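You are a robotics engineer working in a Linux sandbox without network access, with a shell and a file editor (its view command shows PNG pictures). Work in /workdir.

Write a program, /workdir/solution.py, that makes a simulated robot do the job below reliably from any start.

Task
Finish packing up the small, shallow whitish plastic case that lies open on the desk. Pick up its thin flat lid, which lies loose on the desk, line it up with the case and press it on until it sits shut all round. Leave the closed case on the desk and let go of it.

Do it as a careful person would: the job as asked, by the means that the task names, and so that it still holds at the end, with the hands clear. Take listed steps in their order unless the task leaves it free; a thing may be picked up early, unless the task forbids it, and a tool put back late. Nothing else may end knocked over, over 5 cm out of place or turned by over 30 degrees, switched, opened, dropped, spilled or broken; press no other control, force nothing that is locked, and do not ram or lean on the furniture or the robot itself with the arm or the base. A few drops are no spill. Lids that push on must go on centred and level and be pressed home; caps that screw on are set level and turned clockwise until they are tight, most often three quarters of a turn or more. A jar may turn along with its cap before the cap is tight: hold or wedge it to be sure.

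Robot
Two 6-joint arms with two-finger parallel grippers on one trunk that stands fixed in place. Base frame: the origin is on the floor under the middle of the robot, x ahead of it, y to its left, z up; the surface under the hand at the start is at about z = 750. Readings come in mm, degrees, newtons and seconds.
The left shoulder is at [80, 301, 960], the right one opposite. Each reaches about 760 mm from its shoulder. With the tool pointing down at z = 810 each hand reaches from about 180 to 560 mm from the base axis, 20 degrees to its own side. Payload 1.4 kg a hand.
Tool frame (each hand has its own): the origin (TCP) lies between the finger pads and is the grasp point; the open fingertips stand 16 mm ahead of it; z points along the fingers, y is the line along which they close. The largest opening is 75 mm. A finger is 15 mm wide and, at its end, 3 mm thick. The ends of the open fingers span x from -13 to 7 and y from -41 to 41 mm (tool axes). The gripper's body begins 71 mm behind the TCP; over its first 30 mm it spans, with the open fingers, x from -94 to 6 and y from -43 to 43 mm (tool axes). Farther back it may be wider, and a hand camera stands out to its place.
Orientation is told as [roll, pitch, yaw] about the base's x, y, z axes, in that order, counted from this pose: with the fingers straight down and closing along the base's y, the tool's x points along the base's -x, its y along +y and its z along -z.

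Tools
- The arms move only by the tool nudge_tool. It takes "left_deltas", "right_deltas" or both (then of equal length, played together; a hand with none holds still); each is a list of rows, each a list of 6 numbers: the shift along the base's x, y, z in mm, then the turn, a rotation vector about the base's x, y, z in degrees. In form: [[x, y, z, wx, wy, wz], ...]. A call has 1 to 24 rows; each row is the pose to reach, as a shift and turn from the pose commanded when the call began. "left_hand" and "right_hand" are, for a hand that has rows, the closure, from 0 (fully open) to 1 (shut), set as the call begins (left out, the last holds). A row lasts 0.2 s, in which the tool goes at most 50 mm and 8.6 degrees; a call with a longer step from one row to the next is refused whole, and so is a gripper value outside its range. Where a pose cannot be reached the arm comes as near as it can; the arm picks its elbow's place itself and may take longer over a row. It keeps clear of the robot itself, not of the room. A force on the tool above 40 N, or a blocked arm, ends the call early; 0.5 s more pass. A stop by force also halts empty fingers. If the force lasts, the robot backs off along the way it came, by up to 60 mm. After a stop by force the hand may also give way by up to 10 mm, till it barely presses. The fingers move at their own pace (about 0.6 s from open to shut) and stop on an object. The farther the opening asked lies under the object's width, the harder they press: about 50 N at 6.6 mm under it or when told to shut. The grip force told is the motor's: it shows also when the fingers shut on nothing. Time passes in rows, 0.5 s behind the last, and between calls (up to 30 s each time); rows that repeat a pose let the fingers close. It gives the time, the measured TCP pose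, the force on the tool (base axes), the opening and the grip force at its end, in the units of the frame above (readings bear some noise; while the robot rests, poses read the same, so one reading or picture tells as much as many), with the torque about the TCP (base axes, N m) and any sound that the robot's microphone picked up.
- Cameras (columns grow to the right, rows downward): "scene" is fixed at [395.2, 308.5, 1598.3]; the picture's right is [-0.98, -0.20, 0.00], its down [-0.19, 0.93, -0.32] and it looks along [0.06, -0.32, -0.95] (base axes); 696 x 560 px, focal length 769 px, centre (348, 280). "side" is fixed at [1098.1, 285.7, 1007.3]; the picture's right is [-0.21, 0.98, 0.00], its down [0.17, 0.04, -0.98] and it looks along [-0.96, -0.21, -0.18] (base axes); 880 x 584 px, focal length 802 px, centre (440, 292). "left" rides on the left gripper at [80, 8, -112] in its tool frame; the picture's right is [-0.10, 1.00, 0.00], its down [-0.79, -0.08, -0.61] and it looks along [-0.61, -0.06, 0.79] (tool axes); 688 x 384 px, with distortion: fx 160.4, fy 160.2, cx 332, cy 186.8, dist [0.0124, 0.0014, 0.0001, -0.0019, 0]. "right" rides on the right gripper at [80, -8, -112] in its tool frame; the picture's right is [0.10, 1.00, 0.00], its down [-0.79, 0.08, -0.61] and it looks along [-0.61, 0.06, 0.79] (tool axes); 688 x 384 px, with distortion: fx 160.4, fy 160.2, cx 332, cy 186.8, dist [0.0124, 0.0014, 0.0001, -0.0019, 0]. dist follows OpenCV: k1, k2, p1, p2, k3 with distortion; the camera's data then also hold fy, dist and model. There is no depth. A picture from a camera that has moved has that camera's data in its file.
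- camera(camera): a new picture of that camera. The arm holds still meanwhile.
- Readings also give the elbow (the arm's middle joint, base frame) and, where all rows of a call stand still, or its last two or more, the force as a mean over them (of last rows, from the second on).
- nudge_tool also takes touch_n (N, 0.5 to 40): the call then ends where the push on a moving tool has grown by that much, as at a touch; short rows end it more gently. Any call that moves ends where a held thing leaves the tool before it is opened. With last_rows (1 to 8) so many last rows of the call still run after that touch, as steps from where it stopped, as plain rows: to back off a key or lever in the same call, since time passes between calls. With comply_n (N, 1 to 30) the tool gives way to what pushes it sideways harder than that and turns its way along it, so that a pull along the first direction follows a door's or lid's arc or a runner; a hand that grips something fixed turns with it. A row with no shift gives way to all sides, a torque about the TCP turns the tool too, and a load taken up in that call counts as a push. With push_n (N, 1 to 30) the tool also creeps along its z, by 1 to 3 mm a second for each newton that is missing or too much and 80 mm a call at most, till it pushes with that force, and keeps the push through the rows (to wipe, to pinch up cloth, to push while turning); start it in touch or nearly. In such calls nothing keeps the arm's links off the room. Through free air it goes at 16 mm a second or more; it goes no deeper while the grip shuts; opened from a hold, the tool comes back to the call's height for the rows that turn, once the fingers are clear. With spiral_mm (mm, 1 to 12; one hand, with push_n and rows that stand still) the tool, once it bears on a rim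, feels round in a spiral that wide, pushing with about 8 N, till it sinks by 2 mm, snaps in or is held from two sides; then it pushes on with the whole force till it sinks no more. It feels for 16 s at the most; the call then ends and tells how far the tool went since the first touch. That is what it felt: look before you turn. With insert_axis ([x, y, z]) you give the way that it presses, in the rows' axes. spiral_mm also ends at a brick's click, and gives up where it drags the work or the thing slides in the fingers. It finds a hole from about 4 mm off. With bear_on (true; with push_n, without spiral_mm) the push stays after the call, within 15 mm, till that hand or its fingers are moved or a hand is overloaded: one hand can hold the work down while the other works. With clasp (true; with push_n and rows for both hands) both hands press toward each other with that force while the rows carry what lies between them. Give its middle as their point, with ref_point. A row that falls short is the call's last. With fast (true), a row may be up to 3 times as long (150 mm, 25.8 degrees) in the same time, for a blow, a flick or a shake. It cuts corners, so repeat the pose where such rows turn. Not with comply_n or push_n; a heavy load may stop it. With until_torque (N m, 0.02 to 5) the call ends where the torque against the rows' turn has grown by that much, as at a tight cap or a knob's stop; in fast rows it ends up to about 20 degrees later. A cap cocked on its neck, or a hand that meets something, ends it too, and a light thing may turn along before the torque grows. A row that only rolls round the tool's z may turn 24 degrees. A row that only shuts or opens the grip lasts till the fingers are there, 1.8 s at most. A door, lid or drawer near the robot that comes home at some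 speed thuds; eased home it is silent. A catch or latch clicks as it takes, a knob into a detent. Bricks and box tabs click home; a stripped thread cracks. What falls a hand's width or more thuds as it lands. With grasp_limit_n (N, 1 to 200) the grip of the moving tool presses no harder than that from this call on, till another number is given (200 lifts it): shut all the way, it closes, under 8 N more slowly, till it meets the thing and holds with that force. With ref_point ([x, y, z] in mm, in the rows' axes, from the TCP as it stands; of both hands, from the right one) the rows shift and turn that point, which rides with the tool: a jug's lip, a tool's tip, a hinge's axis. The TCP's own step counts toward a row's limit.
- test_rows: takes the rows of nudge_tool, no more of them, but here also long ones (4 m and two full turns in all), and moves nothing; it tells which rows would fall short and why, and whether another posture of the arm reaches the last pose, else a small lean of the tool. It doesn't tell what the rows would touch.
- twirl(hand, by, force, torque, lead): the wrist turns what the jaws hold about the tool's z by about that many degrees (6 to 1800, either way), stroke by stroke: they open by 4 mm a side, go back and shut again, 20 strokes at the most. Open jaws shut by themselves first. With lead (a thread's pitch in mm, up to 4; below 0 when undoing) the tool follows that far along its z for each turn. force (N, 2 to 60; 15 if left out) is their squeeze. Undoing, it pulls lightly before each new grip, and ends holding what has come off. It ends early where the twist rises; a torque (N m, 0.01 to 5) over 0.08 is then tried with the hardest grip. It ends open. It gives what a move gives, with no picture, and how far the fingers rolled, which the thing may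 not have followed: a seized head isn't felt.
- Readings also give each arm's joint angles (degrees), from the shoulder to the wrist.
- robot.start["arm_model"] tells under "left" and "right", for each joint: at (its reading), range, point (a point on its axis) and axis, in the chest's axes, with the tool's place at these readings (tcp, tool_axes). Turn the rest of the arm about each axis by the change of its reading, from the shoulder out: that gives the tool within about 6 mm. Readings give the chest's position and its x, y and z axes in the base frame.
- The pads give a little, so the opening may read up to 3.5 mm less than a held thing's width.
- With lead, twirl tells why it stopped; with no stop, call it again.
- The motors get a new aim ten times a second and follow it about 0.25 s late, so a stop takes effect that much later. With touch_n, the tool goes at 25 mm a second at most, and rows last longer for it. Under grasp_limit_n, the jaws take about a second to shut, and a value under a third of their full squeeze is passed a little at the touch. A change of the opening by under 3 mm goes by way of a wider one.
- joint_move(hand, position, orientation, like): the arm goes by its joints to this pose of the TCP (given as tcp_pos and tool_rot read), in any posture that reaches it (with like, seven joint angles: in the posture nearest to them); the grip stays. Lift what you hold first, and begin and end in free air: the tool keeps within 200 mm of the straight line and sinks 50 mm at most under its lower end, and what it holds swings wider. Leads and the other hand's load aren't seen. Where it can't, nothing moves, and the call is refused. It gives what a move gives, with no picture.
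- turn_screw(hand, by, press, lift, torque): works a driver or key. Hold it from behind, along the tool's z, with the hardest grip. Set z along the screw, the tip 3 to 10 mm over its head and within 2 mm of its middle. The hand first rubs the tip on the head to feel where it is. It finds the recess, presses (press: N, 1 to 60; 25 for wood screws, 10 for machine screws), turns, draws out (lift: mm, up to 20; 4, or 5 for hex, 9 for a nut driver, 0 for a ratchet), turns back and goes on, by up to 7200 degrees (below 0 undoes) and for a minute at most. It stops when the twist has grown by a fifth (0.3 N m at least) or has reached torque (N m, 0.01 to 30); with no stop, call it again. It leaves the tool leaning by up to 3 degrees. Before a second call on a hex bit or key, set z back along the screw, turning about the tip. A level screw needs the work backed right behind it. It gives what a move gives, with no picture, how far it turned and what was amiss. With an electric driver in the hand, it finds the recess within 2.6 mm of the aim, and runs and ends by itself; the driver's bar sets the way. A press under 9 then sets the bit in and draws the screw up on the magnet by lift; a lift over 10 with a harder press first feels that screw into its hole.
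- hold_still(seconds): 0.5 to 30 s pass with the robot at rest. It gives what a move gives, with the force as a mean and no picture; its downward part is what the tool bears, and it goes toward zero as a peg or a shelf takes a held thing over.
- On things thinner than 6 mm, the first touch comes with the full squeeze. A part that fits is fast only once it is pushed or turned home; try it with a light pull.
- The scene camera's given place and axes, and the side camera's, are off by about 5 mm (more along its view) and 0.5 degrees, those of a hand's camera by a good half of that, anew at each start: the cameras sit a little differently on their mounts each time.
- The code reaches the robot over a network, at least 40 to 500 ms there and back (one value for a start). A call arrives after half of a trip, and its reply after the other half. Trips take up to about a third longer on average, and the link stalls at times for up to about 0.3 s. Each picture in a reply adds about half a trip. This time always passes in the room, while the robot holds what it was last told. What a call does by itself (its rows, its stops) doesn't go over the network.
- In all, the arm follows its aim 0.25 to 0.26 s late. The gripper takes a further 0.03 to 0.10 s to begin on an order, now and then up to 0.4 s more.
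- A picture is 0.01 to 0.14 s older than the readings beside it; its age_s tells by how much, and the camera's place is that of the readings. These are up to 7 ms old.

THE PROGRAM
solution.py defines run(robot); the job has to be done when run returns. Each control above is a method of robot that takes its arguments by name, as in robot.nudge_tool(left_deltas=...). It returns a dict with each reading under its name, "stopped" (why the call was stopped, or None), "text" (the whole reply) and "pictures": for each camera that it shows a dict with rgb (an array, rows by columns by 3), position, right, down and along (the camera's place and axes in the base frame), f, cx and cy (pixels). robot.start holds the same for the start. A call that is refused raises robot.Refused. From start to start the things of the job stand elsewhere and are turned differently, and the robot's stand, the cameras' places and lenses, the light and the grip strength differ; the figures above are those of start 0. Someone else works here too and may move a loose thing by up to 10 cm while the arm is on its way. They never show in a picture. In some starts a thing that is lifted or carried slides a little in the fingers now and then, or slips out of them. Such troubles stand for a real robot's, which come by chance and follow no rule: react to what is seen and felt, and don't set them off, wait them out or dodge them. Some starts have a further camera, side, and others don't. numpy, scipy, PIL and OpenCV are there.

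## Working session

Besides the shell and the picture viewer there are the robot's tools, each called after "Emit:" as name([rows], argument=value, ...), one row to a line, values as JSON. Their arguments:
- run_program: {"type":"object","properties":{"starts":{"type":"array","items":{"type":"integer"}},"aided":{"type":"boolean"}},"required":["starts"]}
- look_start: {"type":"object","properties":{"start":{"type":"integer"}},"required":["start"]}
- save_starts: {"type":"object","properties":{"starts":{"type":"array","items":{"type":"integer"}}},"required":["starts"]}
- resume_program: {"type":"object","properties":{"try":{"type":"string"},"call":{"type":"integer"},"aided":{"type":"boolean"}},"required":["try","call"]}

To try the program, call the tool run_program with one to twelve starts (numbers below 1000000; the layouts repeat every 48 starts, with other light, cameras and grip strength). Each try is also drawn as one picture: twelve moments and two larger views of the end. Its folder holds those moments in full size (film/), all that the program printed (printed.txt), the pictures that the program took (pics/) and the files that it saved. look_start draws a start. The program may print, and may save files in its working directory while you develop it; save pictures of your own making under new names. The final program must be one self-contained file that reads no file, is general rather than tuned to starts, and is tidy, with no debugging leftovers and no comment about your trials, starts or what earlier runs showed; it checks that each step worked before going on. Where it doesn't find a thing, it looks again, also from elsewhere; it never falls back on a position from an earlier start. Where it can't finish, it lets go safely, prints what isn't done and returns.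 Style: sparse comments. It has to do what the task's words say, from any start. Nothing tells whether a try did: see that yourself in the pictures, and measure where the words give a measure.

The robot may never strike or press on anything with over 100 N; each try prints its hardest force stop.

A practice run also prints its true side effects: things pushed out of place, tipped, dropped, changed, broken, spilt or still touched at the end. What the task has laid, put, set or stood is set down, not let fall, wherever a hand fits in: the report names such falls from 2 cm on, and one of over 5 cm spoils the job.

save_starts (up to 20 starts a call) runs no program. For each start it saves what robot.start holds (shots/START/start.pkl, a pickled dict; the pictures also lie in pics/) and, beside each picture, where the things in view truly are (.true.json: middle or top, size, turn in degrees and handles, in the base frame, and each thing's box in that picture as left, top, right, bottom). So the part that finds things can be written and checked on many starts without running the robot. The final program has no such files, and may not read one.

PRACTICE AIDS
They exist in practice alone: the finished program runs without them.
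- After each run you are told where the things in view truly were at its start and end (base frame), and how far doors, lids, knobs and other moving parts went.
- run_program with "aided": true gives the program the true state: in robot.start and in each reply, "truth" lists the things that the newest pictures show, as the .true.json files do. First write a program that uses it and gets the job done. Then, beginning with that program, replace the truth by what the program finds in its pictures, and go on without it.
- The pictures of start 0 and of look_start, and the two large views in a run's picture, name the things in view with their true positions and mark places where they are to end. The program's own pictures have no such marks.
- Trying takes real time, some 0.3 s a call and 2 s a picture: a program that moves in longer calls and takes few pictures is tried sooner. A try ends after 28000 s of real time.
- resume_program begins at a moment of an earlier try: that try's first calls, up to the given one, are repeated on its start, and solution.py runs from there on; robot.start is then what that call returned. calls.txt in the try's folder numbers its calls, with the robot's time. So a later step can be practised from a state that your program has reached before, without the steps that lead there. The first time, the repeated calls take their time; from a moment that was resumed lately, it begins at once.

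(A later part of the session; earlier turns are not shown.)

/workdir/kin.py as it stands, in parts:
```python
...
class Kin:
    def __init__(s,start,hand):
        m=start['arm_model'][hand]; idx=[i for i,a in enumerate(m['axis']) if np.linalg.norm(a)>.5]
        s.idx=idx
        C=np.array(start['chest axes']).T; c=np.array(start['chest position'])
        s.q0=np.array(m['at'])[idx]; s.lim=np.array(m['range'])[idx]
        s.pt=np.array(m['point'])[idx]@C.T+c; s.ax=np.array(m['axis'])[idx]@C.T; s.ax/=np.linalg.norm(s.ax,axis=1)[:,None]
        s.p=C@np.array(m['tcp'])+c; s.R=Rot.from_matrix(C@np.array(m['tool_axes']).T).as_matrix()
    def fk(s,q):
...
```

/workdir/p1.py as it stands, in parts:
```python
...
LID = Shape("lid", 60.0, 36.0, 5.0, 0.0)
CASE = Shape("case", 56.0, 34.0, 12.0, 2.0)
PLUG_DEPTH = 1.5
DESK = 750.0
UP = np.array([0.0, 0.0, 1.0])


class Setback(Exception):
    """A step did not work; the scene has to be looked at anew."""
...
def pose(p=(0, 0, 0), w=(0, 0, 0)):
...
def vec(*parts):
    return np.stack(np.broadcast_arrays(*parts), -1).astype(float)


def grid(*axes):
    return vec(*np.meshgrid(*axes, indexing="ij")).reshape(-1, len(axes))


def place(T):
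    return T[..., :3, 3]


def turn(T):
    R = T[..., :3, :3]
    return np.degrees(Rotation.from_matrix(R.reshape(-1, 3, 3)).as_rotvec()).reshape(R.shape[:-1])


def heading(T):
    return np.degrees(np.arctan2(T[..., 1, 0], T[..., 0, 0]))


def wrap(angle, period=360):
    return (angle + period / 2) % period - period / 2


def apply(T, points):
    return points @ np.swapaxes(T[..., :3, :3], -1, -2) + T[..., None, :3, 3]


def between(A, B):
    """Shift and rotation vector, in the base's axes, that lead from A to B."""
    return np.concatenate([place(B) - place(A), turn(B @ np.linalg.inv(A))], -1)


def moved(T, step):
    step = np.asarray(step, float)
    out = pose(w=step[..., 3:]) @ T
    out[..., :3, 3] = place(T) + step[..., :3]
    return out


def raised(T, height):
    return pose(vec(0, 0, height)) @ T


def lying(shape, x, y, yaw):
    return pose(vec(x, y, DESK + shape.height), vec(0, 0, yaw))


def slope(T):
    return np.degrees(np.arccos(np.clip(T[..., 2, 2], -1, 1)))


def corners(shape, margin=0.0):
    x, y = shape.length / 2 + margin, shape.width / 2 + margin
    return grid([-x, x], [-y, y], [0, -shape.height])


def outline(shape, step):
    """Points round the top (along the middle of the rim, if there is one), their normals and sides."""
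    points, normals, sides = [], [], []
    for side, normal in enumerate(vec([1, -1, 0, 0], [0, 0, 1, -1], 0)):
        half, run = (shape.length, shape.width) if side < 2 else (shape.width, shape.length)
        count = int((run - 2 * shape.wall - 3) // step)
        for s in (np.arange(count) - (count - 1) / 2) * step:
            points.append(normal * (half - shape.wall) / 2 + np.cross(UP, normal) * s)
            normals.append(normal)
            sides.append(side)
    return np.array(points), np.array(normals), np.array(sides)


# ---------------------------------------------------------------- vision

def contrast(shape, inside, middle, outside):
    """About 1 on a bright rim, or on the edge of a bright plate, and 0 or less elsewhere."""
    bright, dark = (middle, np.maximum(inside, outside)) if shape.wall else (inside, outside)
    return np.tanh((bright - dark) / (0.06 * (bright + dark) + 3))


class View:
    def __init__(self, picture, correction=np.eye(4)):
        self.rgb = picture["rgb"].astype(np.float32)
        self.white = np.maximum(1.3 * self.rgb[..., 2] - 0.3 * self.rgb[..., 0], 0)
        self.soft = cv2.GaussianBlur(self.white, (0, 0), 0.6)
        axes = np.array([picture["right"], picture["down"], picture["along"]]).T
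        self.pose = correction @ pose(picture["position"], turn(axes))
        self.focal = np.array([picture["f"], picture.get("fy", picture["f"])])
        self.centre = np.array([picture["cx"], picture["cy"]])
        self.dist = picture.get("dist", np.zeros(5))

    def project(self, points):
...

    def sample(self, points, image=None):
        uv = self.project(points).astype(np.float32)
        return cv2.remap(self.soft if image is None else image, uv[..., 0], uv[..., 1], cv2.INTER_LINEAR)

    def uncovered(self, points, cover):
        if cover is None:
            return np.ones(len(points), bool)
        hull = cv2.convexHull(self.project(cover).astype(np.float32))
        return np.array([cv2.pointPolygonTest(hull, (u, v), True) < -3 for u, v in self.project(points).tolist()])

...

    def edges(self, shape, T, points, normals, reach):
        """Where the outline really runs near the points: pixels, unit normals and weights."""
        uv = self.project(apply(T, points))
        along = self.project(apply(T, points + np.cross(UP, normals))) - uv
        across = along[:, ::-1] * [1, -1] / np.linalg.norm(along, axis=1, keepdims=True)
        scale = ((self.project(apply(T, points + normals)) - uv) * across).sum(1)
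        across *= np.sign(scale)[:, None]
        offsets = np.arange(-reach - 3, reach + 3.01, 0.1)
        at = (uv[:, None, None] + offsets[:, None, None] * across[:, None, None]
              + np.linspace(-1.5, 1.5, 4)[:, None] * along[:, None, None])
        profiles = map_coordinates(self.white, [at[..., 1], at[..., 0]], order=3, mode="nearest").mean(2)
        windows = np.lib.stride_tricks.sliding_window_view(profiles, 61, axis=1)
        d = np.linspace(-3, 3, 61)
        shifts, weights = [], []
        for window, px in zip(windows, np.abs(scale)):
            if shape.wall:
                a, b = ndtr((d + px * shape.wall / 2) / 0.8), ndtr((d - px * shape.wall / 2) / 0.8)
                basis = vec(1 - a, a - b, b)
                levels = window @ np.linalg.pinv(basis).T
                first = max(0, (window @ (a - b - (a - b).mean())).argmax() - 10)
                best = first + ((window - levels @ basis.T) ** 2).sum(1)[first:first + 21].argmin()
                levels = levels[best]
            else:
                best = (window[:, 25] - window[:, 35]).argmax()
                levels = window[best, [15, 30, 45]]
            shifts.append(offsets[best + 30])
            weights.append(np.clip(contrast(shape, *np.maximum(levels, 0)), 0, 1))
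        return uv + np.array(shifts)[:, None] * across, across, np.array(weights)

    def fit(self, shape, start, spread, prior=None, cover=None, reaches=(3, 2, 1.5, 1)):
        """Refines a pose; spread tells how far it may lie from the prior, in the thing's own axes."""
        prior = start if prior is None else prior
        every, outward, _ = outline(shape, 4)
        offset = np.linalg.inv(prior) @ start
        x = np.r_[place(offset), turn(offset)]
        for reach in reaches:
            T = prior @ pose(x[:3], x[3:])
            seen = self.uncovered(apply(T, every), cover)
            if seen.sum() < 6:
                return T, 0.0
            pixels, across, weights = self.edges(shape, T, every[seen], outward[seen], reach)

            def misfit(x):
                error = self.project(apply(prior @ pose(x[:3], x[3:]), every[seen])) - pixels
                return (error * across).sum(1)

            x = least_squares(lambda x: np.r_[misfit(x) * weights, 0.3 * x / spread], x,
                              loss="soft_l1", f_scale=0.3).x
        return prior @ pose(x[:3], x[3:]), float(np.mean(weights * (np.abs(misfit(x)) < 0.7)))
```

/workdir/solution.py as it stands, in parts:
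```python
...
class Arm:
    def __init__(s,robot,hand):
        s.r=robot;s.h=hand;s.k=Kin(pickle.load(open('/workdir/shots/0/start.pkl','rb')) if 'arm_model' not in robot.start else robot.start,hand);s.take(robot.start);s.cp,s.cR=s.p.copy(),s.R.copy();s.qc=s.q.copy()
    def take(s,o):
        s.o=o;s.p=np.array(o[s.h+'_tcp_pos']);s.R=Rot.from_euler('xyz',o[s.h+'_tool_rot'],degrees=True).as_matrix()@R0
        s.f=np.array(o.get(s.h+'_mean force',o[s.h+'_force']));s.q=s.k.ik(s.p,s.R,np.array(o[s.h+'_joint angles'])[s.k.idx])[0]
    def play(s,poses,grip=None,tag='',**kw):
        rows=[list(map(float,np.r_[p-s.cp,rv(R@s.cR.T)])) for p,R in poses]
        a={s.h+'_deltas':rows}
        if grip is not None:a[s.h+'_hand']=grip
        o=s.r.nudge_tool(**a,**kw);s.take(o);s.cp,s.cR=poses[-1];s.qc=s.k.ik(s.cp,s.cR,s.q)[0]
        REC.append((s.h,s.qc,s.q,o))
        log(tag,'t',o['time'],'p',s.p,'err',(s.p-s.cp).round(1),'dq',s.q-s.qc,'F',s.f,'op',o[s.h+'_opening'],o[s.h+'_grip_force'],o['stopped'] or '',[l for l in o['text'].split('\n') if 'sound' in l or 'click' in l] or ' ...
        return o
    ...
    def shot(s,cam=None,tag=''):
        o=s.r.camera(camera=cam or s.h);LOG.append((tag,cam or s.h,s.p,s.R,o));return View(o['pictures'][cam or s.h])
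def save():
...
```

View /workdir/v/c.png

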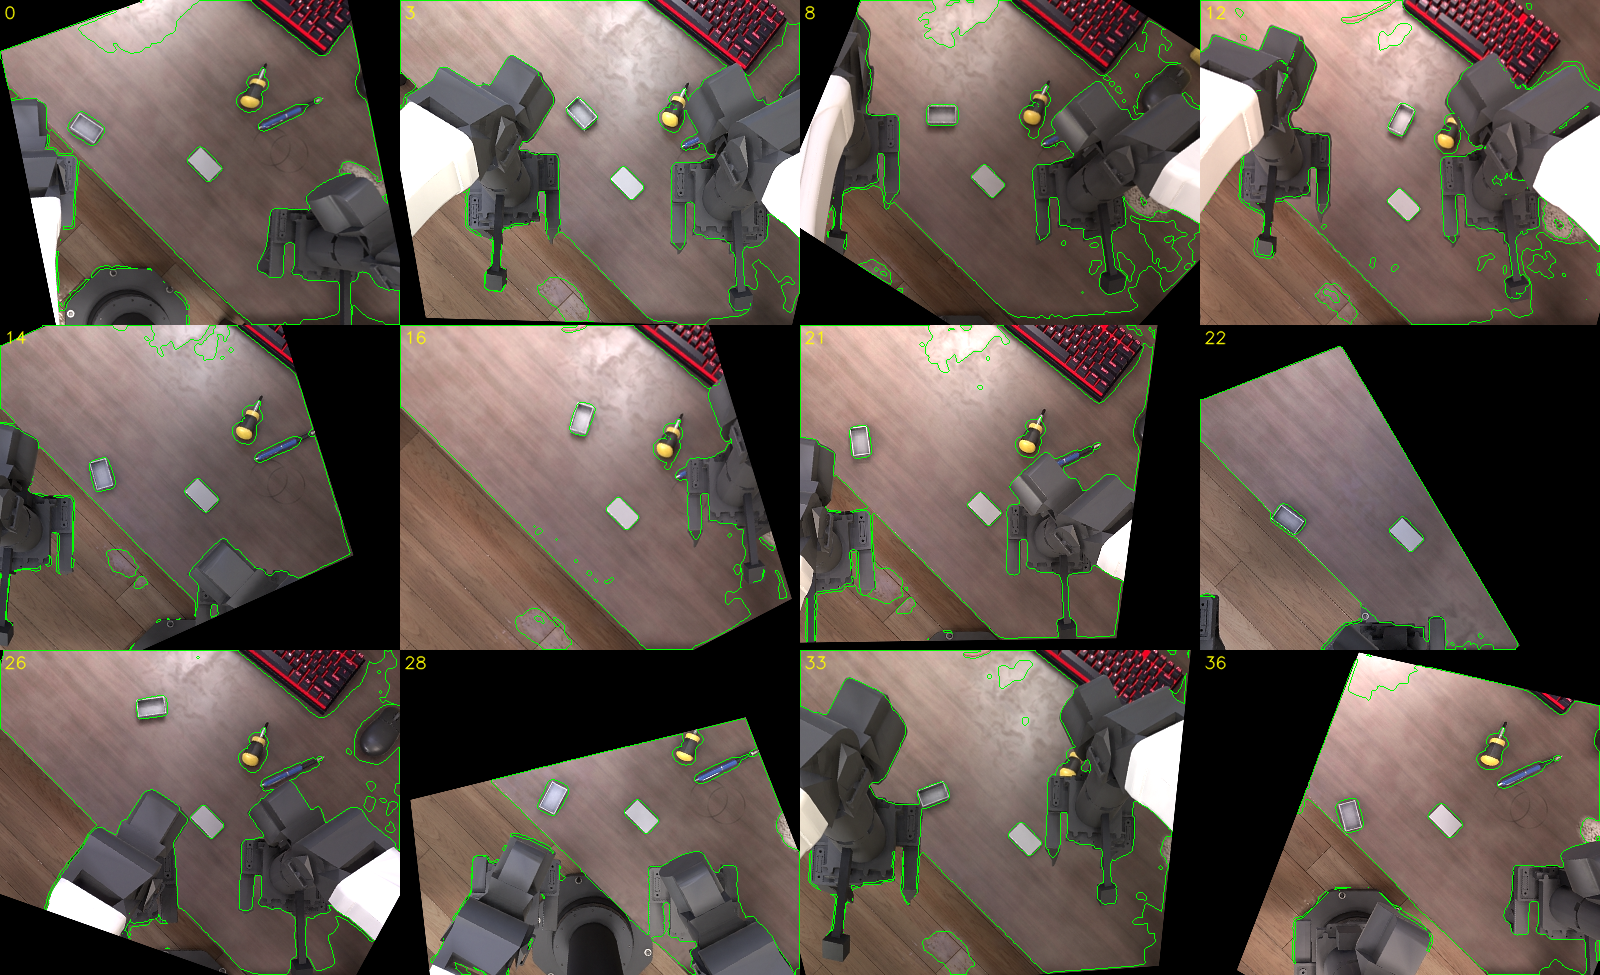

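```bash
cd /workdir && python3 - <<'EOF'
s=open('p1.py').read()
i=s.index("    def uncovered(");j=s.index("    def edges(")
s=s[:i]+'''    def uncovered(self, points, covers):
        seen = np.ones(len(points), bool)
        for cover in covers:
            hull = cv2.convexHull(self.project(cover).astype(np.float32))
            seen &= [cv2.pointPolygonTest(hull, tuple(uv), True) < -3 for uv in self.project(points).tolist()]
        return seen

    def sweep(self, shape, frame, radius, yaws=ALL_YAWS, count=1):
        """The likeliest poses of the shape in the frame's x-y plane, with their merits up to 1."""
        half = int(radius + shape.length * 0.6)
        span = np.arange(-half, half + 1.0)
        plan = self.sample(apply(frame, vec(span, span[:, None], 0)), self.white)
        beyond = np.hypot(span, span[:, None]) > radius
        reach = 3 if shape.wall else 2
        found = []
        for yaw in yaws:
            turned = cv2.warpAffine(plan, cv2.getRotationMatrix2D((half, half), float(yaw), 1), plan.shape)
            total, worst = 0, 1
            for axis, size, run in ((1, shape.length, shape.width), (0, shape.width, shape.length)):
                order = 1 if axis else -1
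                along, across = (1, int(run) - 7)[::order], (3, 1)[::order]
                image = cv2.blur(turned, across)
                for sign in (1, -1):
                    inside, outside = np.roll(image, sign * reach, axis), np.roll(image, -sign * reach, axis)
                    edge = cv2.blur(contrast(shape, inside, image, outside), along)
                    edge = cv2.dilate(edge, np.ones(across[::-1], np.uint8))
                    edge = np.roll(edge, -sign * int((size - shape.wall) / 2), axis)
                    total, worst = total + edge, np.minimum(worst, edge)
            merit = (total / 4 + worst) / 2
            merit[beyond] = -1
            for _ in range(count):
                _, best, _, (u, v) = cv2.minMaxLoc(cv2.GaussianBlur(merit, (3, 3), 0.5))
                cv2.circle(merit, (u, v), 20, -1, -1)
                found.append((best, frame @ pose(w=UP * yaw) @ pose([u - half, v - half, 0])))
        kept = []
        for merit, T in sorted(found, key=lambda f: -f[0]):
            if all(apart(T, other) > 20 for _, other in kept):
                kept.append((merit, T))
        return kept[:count]

'''+s[j:]
s=s.replace("cover=None, reaches","covers=(), reaches").replace("apply(T, every), cover)","apply(T, every), covers)")
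s=s.replace("UP = np.array([0.0, 0.0, 1.0])\n","UP = np.array([0.0, 0.0, 1.0])\nALL_YAWS = range(0, 180, 5)\n")
s=s.replace('''def apply(T, points):''','''def apart(A, B):
    return np.linalg.norm((place(A) - place(B))[..., :2], axis=-1)


def apply(T, points):''')
s=s.replace("        self.soft = cv2.GaussianBlur(self.white, (0, 0), 0.6)\n","")
s=s.replace("def sample(self, points, image=None):","def sample(self, points, image):").replace("self.soft if image is None else image","image")
i=s.index("def outline(");j=s.index("# ---------------------------------------------------------------- vision")
s=s[:i]+'''def outline(shape, step=4):
    """Points round the top (along the middle of the rim, if there is one) and their outward normals."""
    points, normals = [], []
    for normal in vec([1, -1, 0, 0], [0, 0, 1, -1], 0):
        size, run = (shape.length, shape.width) if normal[0] else (shape.width, shape.length)
        count = int((run - 2 * shape.wall - 3) // step)
        for s in (np.arange(count) - (count - 1) / 2) * step:
            points.append(normal * (size - shape.wall) / 2 + np.cross(UP, normal) * s)
            normals.append(normal)
    return np.array(points), np.array(normals)


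'''+s[j:]
s=s.replace("every, outward, _ = outline(shape, 4)","every, outward = outline(shape)")
s+='''
    def things(self, frame, radius):
        """The lid and the open case, as far as they show within radius of the frame."""
        found = {}
        for merit, T in self.sweep(LID, frame, radius, count=4):
            if merit > 0.6:
                rim, case = self.sweep(CASE, raised(T, CASE.height - LID.height), 16, range(-6, 7, 3))[0]
                if rim > 0.42:
                    found.setdefault(CASE, case)
                elif merit > 0.88:
                    found.setdefault(LID, T)
        return found


class DeskMap:
    """How much room there is at each place of the desk, told by its colour in the scene picture."""
    CELL = 2.0

    def __init__(self, view, things):
        self.origin = np.array([150.0, -450.0])
        self.things = things
        self.cells = vec(*np.meshgrid(np.arange(150, 900, self.CELL), np.arange(-450, 450, self.CELL),
                                      indexing="ij"), DESK)
        r, g, b = np.log(cv2.GaussianBlur(view.sample(self.cells, view.rgb), (0, 0), 2) + 8).transpose(2, 0, 1)
        colour = vec(r - b, g - (r + b) / 2, (r + g + b) / 3)
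        nearest = np.min([np.linalg.norm(self.cells - place(T), axis=-1) for T in things.values()], 0)
        shown = view.sample(self.cells, np.ones_like(view.white)) > 0.99
        ring = shown & (nearest > 45) & (nearest < 75)
        usual = np.median(colour[ring if ring.any() else shown], 0)
        bare = (np.abs(colour - usual) < [0.11, 0.035, 0.6]).all(-1).astype(np.uint8)
        _, labels = cv2.connectedComponents(cv2.medianBlur(bare, 7))
        self.bare = labels == 1 + np.bincount(labels.ravel(), minlength=2)[1:].argmax()
        hull = cv2.fillConvexPoly(np.zeros_like(bare), cv2.convexHull(np.argwhere(self.bare)[:, ::-1]), 1)
        self.desk = cv2.erode(hull, np.ones((9, 9), np.uint8)) > 0

    def distance(self, points, ignored, edge_too):
        """From the points to the nearest thing on the desk but the ignored ones, or to the desk's edge."""
        blocked = self.desk & ~self.bare
        for shape in ignored:
            local = apply(np.linalg.inv(self.things[shape]), self.cells)
            blocked &= (np.abs(local[..., :2]) > [shape.length / 2 + 14, shape.width / 2 + 14]).any(-1)
        if edge_too:
            blocked |= ~self.desk
        room = cv2.distanceTransform((~blocked).astype(np.uint8), cv2.DIST_L2, 5) * self.CELL
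        index = np.moveaxis((points[..., :2] - self.origin) / self.CELL, -1, 0)
        return map_coordinates(room, index.reshape(2, -1), order=0, mode="nearest").reshape(index.shape[1:])
'''
open('p1.py','w').write(s)
EOF
cat > p2.py <<'EOF'


# ---------------------------------------------------------------- arms

TIP = np.array([5.0, 0.0, 16.0])
FINGERS_DOWN = pose(w=(0, 180, 0))
WIDEST = 75.0
JOINT_STIFFNESS = np.array([80.0, 80.0, 80.0, 10.0, 10.0, 10.0])  # N m / rad


def aim(azimuth, tilt, roll=0):
    """Hand turned to the azimuth, its fingers leaning that way by tilt."""
    return pose(w=vec(0, 0, azimuth)) @ pose(w=vec(0, -tilt, 0)) @ pose(w=vec(0, 0, roll)) @ FINGERS_DOWN


class Link:
    def __init__(self, robot):
        self.robot = robot
        self.state = robot.start
        self.snapped = False

    def call(self, name, **arguments):
        try:
            self.state = getattr(self.robot, name)(**arguments)
        except self.robot.Refused as refusal:
            raise Setback(f"{name} was refused: {refusal}")
        self.snapped |= "snap" in str(self.state.get("heard"))
        dbg_call(name, arguments, self.state)  #D
        return self.state


class Arm:
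    """Hand poses are those of the point between the fingertips, corrected by what the hand's camera saw."""

    def __init__(self, link, side):
        self.link, self.side = link, side
        model = link.state["arm_model"][side]
        chest = pose(link.state["chest position"], turn(np.array(link.state["chest axes"]).T))
        self.used = np.linalg.norm(model["axis"], axis=1) > 0.5
        self.axes = np.array(model["axis"])[self.used] @ chest[:3, :3].T
        self.axes /= np.linalg.norm(self.axes, axis=1, keepdims=True)
        self.pivots = apply(chest, np.array(model["point"])[self.used])
        self.zero = np.array(model["at"])[self.used]
        self.limits = np.array(model["range"])[self.used].T
        self.home = chest @ pose(model["tcp"], turn(np.array(model["tool_axes"]).T)) @ pose(TIP)
        outward = 35 if side == "left" else -35
        self.rest = pose([*self.pivots[0, :2], DESK + 190], UP * outward) @ pose([260, 0, 0]) @ aim(0, 5)
        self.command = self.reading
        self.in_step = True
        self.lean = np.eye(4)
        self.rise = 0.0

    def read(self, name):
        return self.link.state[f"{self.side}_{name}"]

    @property
    def reading(self):
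        angles = Rotation.from_euler("xyz", self.read("tool_rot"), degrees=True).as_rotvec()
        return pose(self.read("tcp_pos"), np.degrees(angles)) @ FINGERS_DOWN @ pose(TIP)

    @property
    def hand(self):
        return raised(self.reading, self.rise) @ self.lean

    def as_read(self, T):
        return raised(T, -self.rise) @ np.linalg.inv(self.lean)

    def view(self):
        picture = self.link.call("camera", camera=self.side)["pictures"][self.side]
        return View(picture, self.hand @ np.linalg.inv(self.reading))

    def learn(self, shape, seen):
        """Corrects the hand's pose so that the thing seen lies level on the desk, and returns its pose."""
        hand = self.hand
        relative = np.linalg.inv(hand) @ seen
        axis = np.cross(seen[:3, 2], UP)
        hand = moved(hand, np.r_[0, 0, 0, np.degrees(axis)])
        self.lean = pose(w=turn(np.linalg.inv(self.reading) @ hand))
        self.rise += DESK + shape.height - place(hand @ relative)[2]
        return self.hand @ relative

    def forward(self, q):
        T, axes, pivots = np.broadcast_to(np.eye(4), q.shape[:-1] + (4, 4)), [], []
        for axis, pivot, angle in zip(self.axes, self.pivots, np.moveaxis(q - self.zero, -1, 0)):
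            axes.append(T[..., :3, :3] @ axis)
            pivots.append(T[..., :3, :3] @ pivot + place(T))
            T = T @ pose(pivot, axis * angle[..., None]) @ pose(-pivot)
        T, axes = T @ self.home, np.stack(axes, -2)
        return T, np.cross(axes, place(T)[..., None, :] - np.stack(pivots, -2)), axes

    def inverse(self, T, rounds=60):
        q = np.zeros(T.shape[:-2] + (6,)) + self.zero
        for _ in range(rounds):
            at, shifts, axes = self.forward(q)
            error = between(at, T) * np.repeat([1, np.radians(200)], 3)
            if np.abs(error).max() < 0.01:
                break
            J = np.concatenate([shifts, 200 * axes], -1)
            step = np.degrees(np.linalg.solve(J @ np.swapaxes(J, -1, -2) + 100 * np.eye(6), J @ error[..., None]))[..., 0]
            step /= np.maximum(1, np.abs(step).max(-1, keepdims=True) / 20)
            q = np.clip(q + step, self.limits[0] + 2, self.limits[1] - 2)
        return q, np.linalg.norm(error, axis=-1)

    def bearing(self, T):
        x, y, _ = np.moveaxis(place(T) - self.pivots[0], -1, 0)
        return np.degrees(np.arctan2(y, x))

    def askew(self, T):
        """Angle between the way the hand faces and the arm's own direction."""
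        return np.abs(wrap(np.degrees(np.arctan2(-T[..., 0, 1], T[..., 1, 1])) - self.bearing(T)))

    def reaches(self, T, margin):
        T = self.as_read(T)
        outward = place(pose(w=vec(0, 0, self.bearing(T))) @ pose([margin, 0, 0]))
        fits = np.array(self.askew(T) < 75)
        if fits.any():
            fits[fits] = self.inverse((pose(outward) @ T)[fits], 20)[1] < 1
        return fits

    def play(self, rows, opening=None, **options):
        if opening is not None:
            options[f"{self.side}_hand"] = float(np.clip(1 - opening / WIDEST, 0, 1))
        for first in range(0, len(rows), 24):
            part = np.array(rows[first:first + 24])
            options[f"{self.side}_deltas"] = between(self.command @ pose(-TIP), part @ pose(-TIP)).tolist()
            reply = self.link.call("nudge_tool", **options)
            self.command = part[-1]
            dbg_arm(self)  #D
            if "out of reach" in reply["text"]:
                self.in_step = False
            if reply["stopped"]:
                self.command = self.reading
                raise Setback(f"the {self.side} arm was stopped: {reply['stopped']}")

    def move(self, *targets, pace=20, keep_lead=False, **options):
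        """Straight moves. With keep_lead the command keeps its lead over the hand, which makes up for friction."""
        rows = [self.command]
        for target in targets:
            goal = self.as_read(target)
            if keep_lead:
                goal = moved(self.command, between(self.reading, goal))
            step = between(rows[-1], goal)
            count = int(max(np.linalg.norm(step[:3]) / pace, np.linalg.norm(step[3:]) / min(6, pace / 1.5))) + 1
            rows += list(moved(rows[-1], np.linspace(0, 1, count + 1)[1:, None] * step))
        self.play(rows[1:] + rows[-1:], **options)

    def move_joints(self, q, least=1, **options):
        start = self.inverse(self.command)[0]
        path = self.forward(np.linspace(start, q, 21))[0]
        steps = between(path[:-1], path[1:])
        busiest = max(np.linalg.norm(steps[:, :3], axis=1).max() / 40, np.linalg.norm(steps[:, 3:], axis=1).max() / 7)
        rows = list(self.forward(np.linspace(start, q, max(least, int(20 * busiest) + 1) + 1)[1:])[0])
        self.play(rows + rows[-1:], **options)

    def travel(self, target, **options):
        """A long move with an empty hand, well above the desk."""
        low = DESK + 120 - place(self.hand)[2]
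        if low > 15:
            self.move(raised(self.hand, low), pace=25)
        above = raised(target, max(0, DESK + 120 - place(target)[2]))
        self.move_joints(self.inverse(self.as_read(above))[0], **options)
        if place(above)[2] > place(target)[2]:
            self.move(target, pace=25)

    def park(self):
        if np.linalg.norm(between(self.command, self.as_read(self.rest))) > 15:
            self.travel(self.rest)
        if not self.in_step:
            tcp = self.rest @ pose(-TIP) @ FINGERS_DOWN
            angles = Rotation.from_matrix(tcp[:3, :3]).as_euler("xyz", degrees=True)
            self.link.call("joint_move", hand=self.side, position=place(tcp).tolist(), orientation=angles.tolist(),
                           like=list(self.read("joint angles")))
            self.command, self.in_step = self.rest, True

    def set_fingers(self, opening, **options):
        self.play([self.command] * 3, opening, **options)

    def push_down(self, touching, force):
        """Winds the soft joints up from the touching pose so that the hand pushes straight down."""
        q = self.inverse(touching)[0]
        torques = self.forward(q)[1] @ (-force * UP) / 1000
        self.move_joints(q + np.degrees(torques / JOINT_STIFFNESS), least=5)
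EOF
cat > p3.py <<'EOF'


# ---------------------------------------------------------------- planning

# quarter: quarter turns from the thing's length to the way the hand faces; ahead: fingertips past its middle
Grip = namedtuple("Grip", "arm quarter tilt ahead")
LID_TILTS = np.arange(6.0, 29, 2)
CARRY_TILTS = np.arange(6.0, 49, 3)
ENTRY_PITCH, ENTRY_ROLL = 4.5, 3.0
CAMERA = np.array([80.0, 0.0, -112.0]) - TIP


def facing(thing, quarter):
    return thing @ pose(w=vec(0, 0, 90 * quarter))


def holding(thing, grip):
    return facing(thing, grip.quarter) @ pose(vec(grip.ahead, 0, 0)) @ aim(0, grip.tilt)


def thickness(shape, grip):
    return shape.length if grip.quarter % 2 else shape.width


def approach_opening(shape, grip):
    return min(WIDEST, thickness(shape, grip) + 22)


def can_grip(thing, grip, margin):
    hand = holding(thing, grip)
    return grip.arm.reaches(raised(hand, -8), margin) & grip.arm.reaches(raised(hand, 60), 0)


def can_seat(case, grip, margin):
    return grip.arm.reaches(holding(case, grip._replace(tilt=grip.tilt - ENTRY_PITCH, ahead=8)), margin)


def crowding(desk, shape, thing, grip, ignored):
    """Grows where the low parts of the hand would come near other things."""
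    y = approach_opening(shape, grip) / 2
    probes = np.array([[0, y, 0], [0, -y, 0], [0, y + 5, -30], [0, -y - 5, -30], CAMERA])
    points = apply(raised(holding(thing, grip), -shape.height), probes)
    lacking = np.maximum(0, [12, 12, 16, 16, 32] - desk.distance(points, ignored, False))
    return (lacking * (points[..., 2] < DESK + 55)).sum(-1)


def grips(arms, desk, shape, thing, tilts, margin=18):
    """Every way to take the thing, each with its cost."""
    found = []
    for arm in arms:
        for quarter in range(4):
            ahead = -np.clip(tilts - 36, 0, 12) * (0.5 if quarter % 2 else 1)
            every = Grip(arm, quarter, tilts, ahead)
            costs = tilts + 0.08 * arm.askew(holding(thing, every)) + crowding(desk, shape, thing, every, [shape])
            found += [(costs[i], Grip(arm, quarter, tilts[i], ahead[i]))
                      for i in np.flatnonzero(can_grip(thing, every, margin))]
    return sorted(found, key=lambda f: f[0])


def direct_grip(desk, lid_grips, case):
    """The best grip on the lid that also serves to seat it where the case stands."""
    if desk.distance(place(case), desk.things, True) < 45:
        return None
    options = []
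    for cost, grip in lid_grips:
        for flip in (0, 2):
            there = grip._replace(quarter=grip.quarter + flip)
            if can_seat(case, there, 12):
                options.append((cost + 0.08 * grip.arm.askew(holding(case, there)), grip))
    return min(options, key=lambda o: o[0])[1] if options else None


def best_move(desk, shape, carry_grips, users):
    """The grip and the free spot with which to bring a thing where one of the users' grips works well."""
    thing = desk.things[shape]
    others = [T for other, T in desk.things.items() if other != shape]
    spots = lying(shape, *grid(np.arange(300, 700, 20), np.arange(-300, 320, 20)).T, 0)
    room = desk.distance(place(spots), desk.things, True)
    keep = (room > 50) & (apart(spots, thing) > 15)
    for other in others:
        keep &= (apart(spots, other) > 90) & (apart(spots, other) < 200)
    spots, room = spots[keep], room[keep]
    if not len(spots):
        raise Setback("no free spot on the desk")
    way = place(thing) + np.linspace(0, 1, 12)[:, None, None] * (place(spots) - place(thing))
    base = (0.02 * apart(spots, thing) + 0.2 * np.maximum(0, 75 - room)
            + 0.5 * np.maximum(0, 40 - desk.distance(way, [shape], False)).mean(0))
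    skews = np.arange(-40.0, 41, 20)[:, None]
    options = []
    for use_cost, user in users:
        goals = spots @ pose(w=vec(0, 0, user.arm.bearing(spots) + skews - 90 * user.quarter))
        useful = can_seat(goals, user, 30)
        goals, costs = goals[useful], (use_cost + base + 0.08 * np.abs(skews))[useful]
        for carry_cost, grip in carry_grips if len(goals) else ():
            for goal in (goals, facing(goals, 2)):
                total = (costs + 0.5 * carry_cost + 0.03 * np.abs(wrap(heading(goal) - heading(thing)))
                         + 0.05 * grip.arm.askew(holding(goal, grip)) + crowding(desk, shape, goal, grip, [shape]))
                total[~can_grip(goal, grip, 15)] = np.inf
                options.append((total.min(), grip, goal[total.argmin()]))
    cost, grip, goal = min(options, key=lambda o: o[0], default=(np.inf, None, None))
    if np.isinf(cost):
        raise Setback(f"no spot to bring the {shape.name} to")
    return grip, goal


def leanest(options, each):
    """The cheapest few options for each arm and quarter."""
    counts = {}
    for option in options:
        counts.setdefault(option[1][:2], []).append(option)
    return [option for group in counts.values() for option in group[:4 * each:4]]


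# ---------------------------------------------------------------- the job

class Job:
    def __init__(self, robot):
        self.link = Link(robot)
        self.arms = [Arm(self.link, side) for side in ("left", "right")]
        self.load = None

    def survey(self):
        for arm in self.arms:
            arm.park()
        view = View(self.link.call("camera", camera="scene")["pictures"]["scene"])
        things = view.things(lying(LID, 560, 50, 0), 330)
        log("survey", {s.name: np.r_[place(T), heading(T)] for s, T in things.items()})  #D
        if len(things) < 2:
            raise Setback("the lid or the case is not in sight")
        return DeskMap(view, things)

    def sight(self, arm, view, shape, guess, radius):
        """Finds a thing on the desk near the guess in a hand's picture."""
        about = place(guess)
        frames = [moved(guess, np.r_[UP * z, arm.hand[:3, 1] * t]) for z, t in grid([-9, 0, 9], [-4, 0, 4])]
        rough = sorted((view.sweep(shape, frame, radius, range(-12, 13, 4))[0] for frame in frames), key=lambda r: -r[0])
        fits = [view.fit(shape, T, [15, 15, 12, 3, 3, 8], pose([*place(T)[:2], about[2]], UP * heading(T)))
                for _, T in rough[:3]]
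        seen, quality = max(fits, key=lambda f: f[1] - 0.01 * slope(f[0]))
        log("  sight", shape.name, "rough", round(rough[0][0], 2), "q", round(quality, 2), place(seen), turn(seen))  #D
        if quality > (0.55 if shape.wall else 0.75) and slope(seen) < 9 and abs(place(seen)[2] - about[2]) < 25:
            return seen
        return None

    def locate(self, arm, view, shape, guess):
        seen = self.sight(arm, view, shape, guess, 30)
        if seen is None:
            rough = view.things(lying(LID, *place(guess)[:2], 0), 135).get(shape)
            if rough is not None:
                rough = facing(rough, 2 * round(wrap(heading(guess) - heading(rough)) / 180))
                seen = self.sight(arm, view, shape, rough, 15)
        if seen is None:
            raise Setback(f"the {shape.name} is not where it was")
        return arm.learn(shape, seen)

    def pick(self, shape, thing, grip):
        """Takes the thing from the desk and returns its pose in the hand."""
        arm = grip.arm
        heights = [14, 35, 70] if grip.tilt < 32 else [30, 55, 90]
        arm.travel(raised(holding(thing, grip), heights[-1]), opening=approach_opening(shape, grip))
        level = 2
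        for _ in range(12):
            thing = self.locate(arm, arm.view(), shape, thing)
            if not can_grip(thing, grip, 3):
                raise Setback(f"the {shape.name} has moved out of this grip's reach")
            off = between(arm.hand, holding(thing, grip))
            miss = np.hypot(*off[:2]) + abs(off[5])
            log("  off", off, "level", level)  #D
            if level == 0 and miss < 6:
                break
            if miss > 25 and level < 2:
                level = 2
                arm.move(raised(arm.hand, 35))
            elif miss < 25:
                level = max(0, level - 1)
            arm.move(raised(holding(thing, grip), heights[level]), keep_lead=miss < 25)
        else:
            raise Setback(f"the hand does not settle over the {shape.name}")
        arm.move(raised(holding(thing, grip), -shape.height - 7), pace=6, keep_lead=True)
        log("  down", between(holding(thing, grip), arm.hand))  #D
        if place(arm.hand)[2] > DESK + (6 if shape.wall else 3):
            raise Setback(f"the fingers did not get down beside the {shape.name}")
        arm.set_fingers(0, grasp_limit_n=15 if shape.wall else 25)
        self.load = (shape, thing, grip)
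        self.check_grip()
        return np.linalg.inv(arm.hand) @ thing

    def check_grip(self):
        shape, _, grip = self.load
        if not -4 < grip.arm.read("opening") - thickness(shape, grip) < (12 if shape.wall else 1.5):
            raise Setback(f"the {shape.name} is not properly in the fingers")

    def lift(self, height):
        arm = self.load[2].arm
        arm.move(raised(arm.hand, height + 10), pace=8)
        self.check_grip()

    def carry(self, target):
        self.load[2].arm.move(target, pace=16)
        self.check_grip()

    def release(self):
        shape, _, grip = self.load
        grip.arm.set_fingers(approach_opening(shape, grip))
        self.load = None
        grip.arm.move(raised(grip.arm.hand, 45), pace=8)

    def set_down(self, goal):
        shape, _, grip = self.load
        arm, hand = grip.arm, raised(holding(goal, grip), -shape.height)
        self.carry(raised(hand, 30))
        arm.move(raised(hand, 10), pace=8)
        arm.move(raised(hand, -10), pace=5, keep_lead=True)
        self.release()

    def relocate(self, shape, thing, grip, goal):
        self.pick(shape, thing, grip)
        self.lift(22)
        self.set_down(goal)

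    def lid_in_hand(self, view, held):
        """The lid's pose in the hand, seen anew since it may slide there."""
        hand = self.load[2].arm.hand
        before = hand @ held
        frames = [moved(before, np.r_[UP * z, hand[:3, 1] * t]) for z, t in grid([-4, 0, 4], range(-20, 21, 5))]
        _, rough = max((view.sweep(LID, frame, 14, [0])[0] for frame in frames), key=lambda r: r[0])
        spread = [2, 2, 2, 1.5, 1.5, 1.5]
        seen, quality = view.fit(LID, before, spread)
        other, other_quality = view.fit(LID, rough, spread)
        if other_quality > quality + 0.05:
            seen, quality = other, other_quality
        log("  held q", round(quality, 2), round(other_quality, 2), between(before, seen))  #D
        if quality < 0.6:
            raise Setback("the lid does not show clearly in the fingers")
        return np.linalg.inv(hand) @ seen

    def covers(self, held):
        """Outlines of the lid and of the fingers, which hide the case."""
        arm = self.load[2].arm
        y = arm.read("opening") / 2
        fingers = [vec([0, 0, 0, 0, -30], [y, y + 4, y + 22, y, y], [2, 2, -55, -55, -20]) * [1, s, 1] for s in (1, -1)]
        return [apply(arm.hand @ held, corners(LID))] + [apply(arm.hand, finger) for finger in fingers]

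    def seat(self, held, case, side):
        """One try at leading the lid in corner first and pressing it home. Returns the lid's and case's poses."""
        _, _, grip = self.load
        arm = grip.arm

        def hand_for(ahead, aside, height, lean=1.0):
            angles = lean * np.array([side * ENTRY_ROLL, ENTRY_PITCH, 0])
            lid = facing(facing(case, grip.quarter) @ pose([ahead, side * aside, height], angles), -grip.quarter)
            return lid @ np.linalg.inv(held)

        for _ in range(3):
            self.carry(hand_for(-9, 60, 30))
            view, before = arm.view(), case
            held = self.lid_in_hand(view, held)
            case = self.locate(arm, view, CASE, case)
            if not (arm.reaches(hand_for(8, 0, 5), 3) and arm.reaches(hand_for(-9, 60, 30), 0)):
                raise Setback("the case is out of reach for this grip on the lid")
            if apart(case, before) < 25:
                break
        spread = [2, 0.7] if grip.quarter % 2 else [0.7, 2]
        for ahead, aside, height in ((-6, 24, 24), (-3.5, 9, 17), (-2, 3.5, 12)):
            arm.move(hand_for(ahead, aside, height), pace=8, keep_lead=True)
            self.check_grip()
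            view = arm.view()
            held = self.lid_in_hand(view, held)
            seen, quality = view.fit(CASE, case, [*spread, 0.7, 0.3, 0.3, 0.7], covers=self.covers(held),
                                     reaches=(4, 2, 1))
            log("  case q", round(quality, 2), between(case, seen))  #D
            if quality > 0.45:
                case = arm.learn(CASE, seen)
            elif aside > 20:
                return held, case
            dbg_rel(self, "hover", facing(case, grip.quarter), facing(arm.hand @ held, grip.quarter), side)  #D
        touch = LID.height - PLUG_DEPTH + 3
        arm.move(hand_for(-1.8, 1.3, touch), hand_for(-1.8, 1.3, touch - 7), pace=3, keep_lead=True)
        dbg_rel(self, "land", facing(case, grip.quarter), facing(arm.hand @ held, grip.quarter), side, True)  #D
        start = arm.hand
        ahead, aside = facing(case, grip.quarter)[:3, 0], -side * facing(case, grip.quarter)[:3, 1]
        arm.move(*(pose(ahead * x + aside * y) @ start for x, y in ((0, 8), (7, 8), (9, 11))), pace=2, keep_lead=True)
        dbg_rel(self, "slid", facing(case, grip.quarter), facing(arm.hand @ held, grip.quarter), side, True)  #D
        level = hand_for(0, 0, 0, lean=0)
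        level[:3, 3] = place(arm.hand) + ahead + aside - 3 * UP
        arm.move(level, pace=1.5, keep_lead=True)
        dbg_rel(self, "level", facing(case, grip.quarter), facing(arm.hand @ held, grip.quarter), side, True)  #D
        touching = arm.reading
        case = pose([*(place(arm.hand @ held) - place(case))[:2], 0]) @ case
        for force in (12, 18, 24):
            snapped = self.link.snapped
            arm.push_down(touching, force + 3)
            if snapped:
                break
        arm.push_down(touching, 4)
        log("SNAP", self.link.snapped)  #D
        return held, case

    def close(self, lid, case, grip):
        held = self.pick(LID, lid, grip)
        self.lift(22)
        flips = [facing(case, 0), facing(case, 2)]
        case = min(flips, key=lambda T: grip.arm.askew(holding(T, grip)))
        side = np.sign(place(np.linalg.inv(facing(case, grip.quarter)) @ lid)[1]) or 1
        for attempt in range(4):
            held, case = self.seat(held, case, side)
            if self.link.snapped:
                return self.release()
            self.lift(18)
            side = -side
        raise Setback("the lid did not snap in")

    def step(self):
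        desk = self.survey()
        lid, case = desk.things[LID], desk.things[CASE]
        lid_grips = grips(self.arms, desk, LID, lid, LID_TILTS)
        grip = direct_grip(desk, lid_grips, case)
        if grip:
            log("direct", grip.arm.side, grip[1:])  #D
            return self.close(lid, case, grip)
        carry_grips = grips(self.arms, desk, CASE, case, CARRY_TILTS, 10)
        if not carry_grips:
            raise Setback("the case is out of reach")
        grip, goal = best_move(desk, CASE, leanest(carry_grips, 1), leanest(lid_grips, 2))
        log("relocate", grip.arm.side, grip[1:], place(goal), heading(goal))  #D
        self.relocate(CASE, case, grip, goal)

    def recover(self):
        """Puts back what the hand still holds and opens it."""
        if self.load is None:
            return
        shape, origin, grip = self.load
        try:
            self.check_grip()
            self.lift(10)
            self.set_down(origin)
        except Setback:
            if self.load:
                self.release()


def run(robot):
    job = Job(robot)
    for _ in range(5):
        try:
            job.step()
        except Setback as setback:
            print(f"Setback: {setback}.")
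            log("SETBACK", setback)  #D
            job.recover()
        if job.link.snapped:
            break
    for arm in job.arms:
        arm.park()
    print("The case is shut." if job.link.snapped else "Not done: the lid is not pressed onto the case.")
EOF
cat > dev.py <<'EOF'


import pickle as _pk
np.set_printoptions(precision=1, suppress=True, linewidth=200)
_LF = open("log.txt", "w"); _PICS = []
def log(*a): print(*a, file=_LF, flush=True)
def dbg_call(name, arguments, state):
    if name == "camera":
        _PICS.append((len(_PICS), arguments["camera"], {k: v for k, v in state.items() if k != "text"})); log(f"   [pic {len(_PICS)-1} {arguments['camera']} t{state['time']}]")
    extra = [l for l in state["text"].split("\n") if name != "camera" and (not l.startswith(("left_", "right_", "time", "chest")) and "allow a turn" not in l)]
    if extra: log("   !!", extra)
def dbg_arm(a):
    log(f"   {a.side[0]} t{a.link.state['time']}", place(a.hand), "lag", between(a.command, a.reading), "Fz", a.read("force")[2], "op", a.read("opening"))
def dbg_rel(job, tag, case, lid, side, look=False):
    rel = np.linalg.inv(case) @ lid; s = ""
    if "truth" in job.link.robot.start:
        if look: job.load[2].arm.view()
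        t = {x["name"]: x for x in job.link.state.get("truth", [])}
        l, c = t.get("plastic case lid"), t.get("small plastic case")
        if l and c: s = f"TRUE {(case[:3,:3].T @ (np.array(l['centre']) - c['centre']) - UP * 3.5) * [1, side, 1]} yaw {wrap(l['yaw'] - c['yaw'], 180)} tilt {l['tilt']} case {c['centre']}"
    log("  REL", tag, place(rel) * [1, side, 1], turn(rel) * [side, 1, 1], s)
_run = run
def run(robot):
    try: _run(robot)
    finally: _pk.dump(_PICS, open("pics.pkl", "wb"))
EOF
cat > build.sh <<'EOF'
#!/bin/sh
cd /workdir
if [ "$1" = final ]; then cat p1.py p2.py p3.py | grep -v '#D$' > solution.py; else cat p1.py p2.py p3.py dev.py > solution.py; fi
cat p1.py p2.py p3.py | grep -v '#D$' > sol.py
EOF
chmod +x build.sh; ./build.sh dev
cat > t3.py <<'EOF'
import pickle,json,sys,time,types
from sol import *
np.set_printoptions(precision=0,suppress=True,linewidth=200)
for s in eval(sys.argv[1]):
    d=pickle.load(open(f'shots/{s}/start.pkl','rb'));v=View(d['pictures']['scene'])
    th={t['name']:t for t in json.load(open(f'shots/{s}/pics/000_scene.true.json'))['things']}
    job=Job(types.SimpleNamespace(start=d));t0=time.time()
    things=v.things(lying(LID,560,50,0),330);t1=time.time()
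    if len(things)<2: print(s,'missing');continue
    desk=DeskMap(v,things);lid,case=things[LID],things[CASE]
    lg=grips(job.arms,desk,LID,lid,LID_TILTS);g=direct_grip(desk,lg,case)
    o=f'{s} lid {place(lid)[:2]} case {place(case)[:2]} '
    if g:o+=f'direct {g.arm.side} {g.quarter%2} {g.tilt} askew {g.arm.askew(holding(lid,g)):.0f}'
    else:
        cg=grips(job.arms,desk,CASE,case,CARRY_TILTS,10)
        if not cg:o+='FAR'
        else:
            try:
                g,goal=best_move(desk,CASE,leanest(cg,1),leanest(lg,2));o+=f'move {g.arm.side} {g.quarter%2} {g.tilt} askew {g.arm.askew(holding(case,g)):.0f} to {place(goal)[:2]} {wrap(heading(goal),180):.0f} turn {wrap(heading(goal)-heading(case)):.0f} askew {g.arm.askew(holding(goal,g)):.0f}'
                desk.things[CASE]=goal;g=direct_grip(desk,lg,goal);o+=f' then {g and (g.arm.side,g.quarter%2,float(g.tilt))}'
            except Setback as e:o+=str(e)
    print(o,f'{t1-t0:.1f}s {time.time()-t1:.1f}s',flush=True)
EOF
(python3 t3.py "range(0,38,2)" > /tmp/a.txt 2>&1 &  python3 t3.py "range(1,38,2)" > /tmp/b.txt 2>&1; wait); cat /tmp/a.txt /tmp/b.txt | sort -n
```

```text
0 lid [520.  -9.] case [590. 227.] direct left 1 22.0 askew 11 4.6s 1.0s
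1 lid [431. -85.] case [678.  22.] move left 0 48.0 askew 26 to [340. -60.] 1 turn 51 askew 54 then ('right', 0, 6.0) 4.3s 3.0s
2 lid [474. -55.] case [659. 141.] move left 1 33.0 askew 0 to [400.   0.] 41 turn -34 askew 7 then ('right', 0, 6.0) 4.0s 4.0s
3 lid [481. -56.] case [618.  36.] move left 1 33.0 askew 20 to [380. -40.] 39 turn -6 askew 4 then ('right', 0, 6.0) 4.2s 4.0s
4 missing
5 missing
6 lid [471. -50.] case [587. 168.] move left 0 18.0 askew 16 to [380. -20.] 1 turn 31 askew 46 then ('right', 0, 6.0) 4.4s 5.4s
7 lid [478. -43.] case [724.  58.] FAR 4.3s 2.1s
8 lid [485.  23.] case [615. 116.] move left 1 27.0 askew 18 to [480. 120.] 67 turn -23 askew 0 then ('left', 1, 10.0) 4.1s 4.1s
9 missing
10 lid [542. -48.] case [632. -20.] move right 1 42.0 askew 29 to [ 540. -140.] 38 turn -107 askew 70 then ('right', 0, 18.0) 3.6s 4.1s
11 lid [474. -53.] case [547. -64.] direct right 0 22.0 askew 14 4.0s 1.2s
12 lid [438.  -8.] case [606.  -2.] move left 0 33.0 askew 1 to [460.  80.] 21 turn 49 askew 50 then ('left', 1, 6.0) 4.4s 4.5s
13 lid [505. -89.] case [661. -64.] move right 0 39.0 askew 11 to [ 480. -180.] 16 turn 6 askew 0 then ('right', 0, 6.0) 3.7s 3.4s
14 lid [507.  -4.] case [548. 195.] move left 1 6.0 askew 63 to [520. 120.] 69 turn 54 askew 0 then ('left', 1, 16.0) 4.5s 4.5s
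15 lid [509. -14.] case [637.  30.] move right 1 45.0 askew 20 to [ 500. -120.] 62 turn -78 askew 50 then ('right', 0, 16.0) 4.6s 4.8s
16 lid [471. -46.] case [657.  37.] move left 0 39.0 askew 6 to [ 360. -200.] -2 turn 16 askew 58 then ('right', 0, 6.0) 4.7s 4.4s
17 lid [510. -23.] case [619.  49.] move left 1 33.0 askew 9 to [520.  80.] 64 turn -11 askew 0 then ('left', 1, 20.0) 4.5s 4.5s
18 lid [468. -42.] case [657.  68.] move left 0 45.0 askew 42 to [380. -20.] 21 turn 1 askew 67 then ('right', 0, 6.0) 4.1s 3.6s
19 lid [438. -75.] case [593. 161.] direct left 1 24.0 askew 0 4.8s 1.7s
20 lid [ 474. -120.] case [680. -74.] move right 0 45.0 askew 25 to [420. -40.] 36 turn -9 askew 0 then ('right', 0, 6.0) 3.9s 4.1s
21 lid [480.  31.] case [612. 278.] move left 0 18.0 askew 9 to [500. 160.] 32 turn 25 askew 50 then ('left', 1, 8.0) 4.3s 2.6s
22 lid [429. -14.] case [460. 220.] move left 1 6.0 askew 24 to [480. 140.] 69 turn 14 askew 0 then ('left', 1, 6.0) 4.2s 4.3s
23 lid [432. -88.] case [551. 111.] move left 1 12.0 askew 9 to [400.   0.] 41 turn -19 askew 7 then ('right', 0, 6.0) 4.2s 5.5s
24 lid [516. -12.] case [691. 139.] move left 1 42.0 askew 24 to [540. 120.] 69 turn -31 askew 0 then ('left', 1, 20.0) 4.2s 3.3s
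25 lid [473. -48.] case [514.  48.] move left 0 12.0 askew 4 to [380. -40.] 19 turn 44 askew 66 then ('right', 0, 6.0) 3.7s 5.3s
26 lid [504. -16.] case [731.  96.] FAR 3.7s 1.4s
27 missing
28 lid [515. -84.] case [553.  92.] move left 0 15.0 askew 4 to [420. -40.] -54 turn -27 askew 11 then ('right', 1, 6.0) 3.9s 4.1s
29 lid [513.  -9.] case [740.  68.] FAR 4.4s 1.1s
30 lid [515. -77.] case [701.  93.] FAR 4.4s 1.8s
31 lid [544. -47.] case [748. 174.] FAR 3.5s 1.1s
32 lid [469. -47.] case [625.   1.] move left 1 39.0 askew 15 to [380. -20.] 41 turn -36 askew 4 then ('right', 0, 6.0) 4.1s 3.2s
33 lid [469. -51.] case [556. 132.] move left 0 12.0 askew 51 to [360. -60.] 59 turn -51 askew 71 then ('right', 0, 6.0) 4.2s 5.2s
34 lid [518. -14.] case [726.  38.] FAR 3.5s 1.7s
35 lid [476.  22.] case [606. 136.] move left 0 24.0 askew 15 to [360.  20.] 7 turn 39 askew 50 then ('left', 1, 8.0) 4.3s 4.9s
36 lid [508. -90.] case [518. 100.] move left 1 6.0 askew 51 to [420. -40.] 36 turn 21 askew 11 then ('right', 0, 6.0) 3.2s 4.2s
37 lid [437. -89.] case [529. -19.] direct right 0 26.0 askew 16 4.0s 1.4s
```

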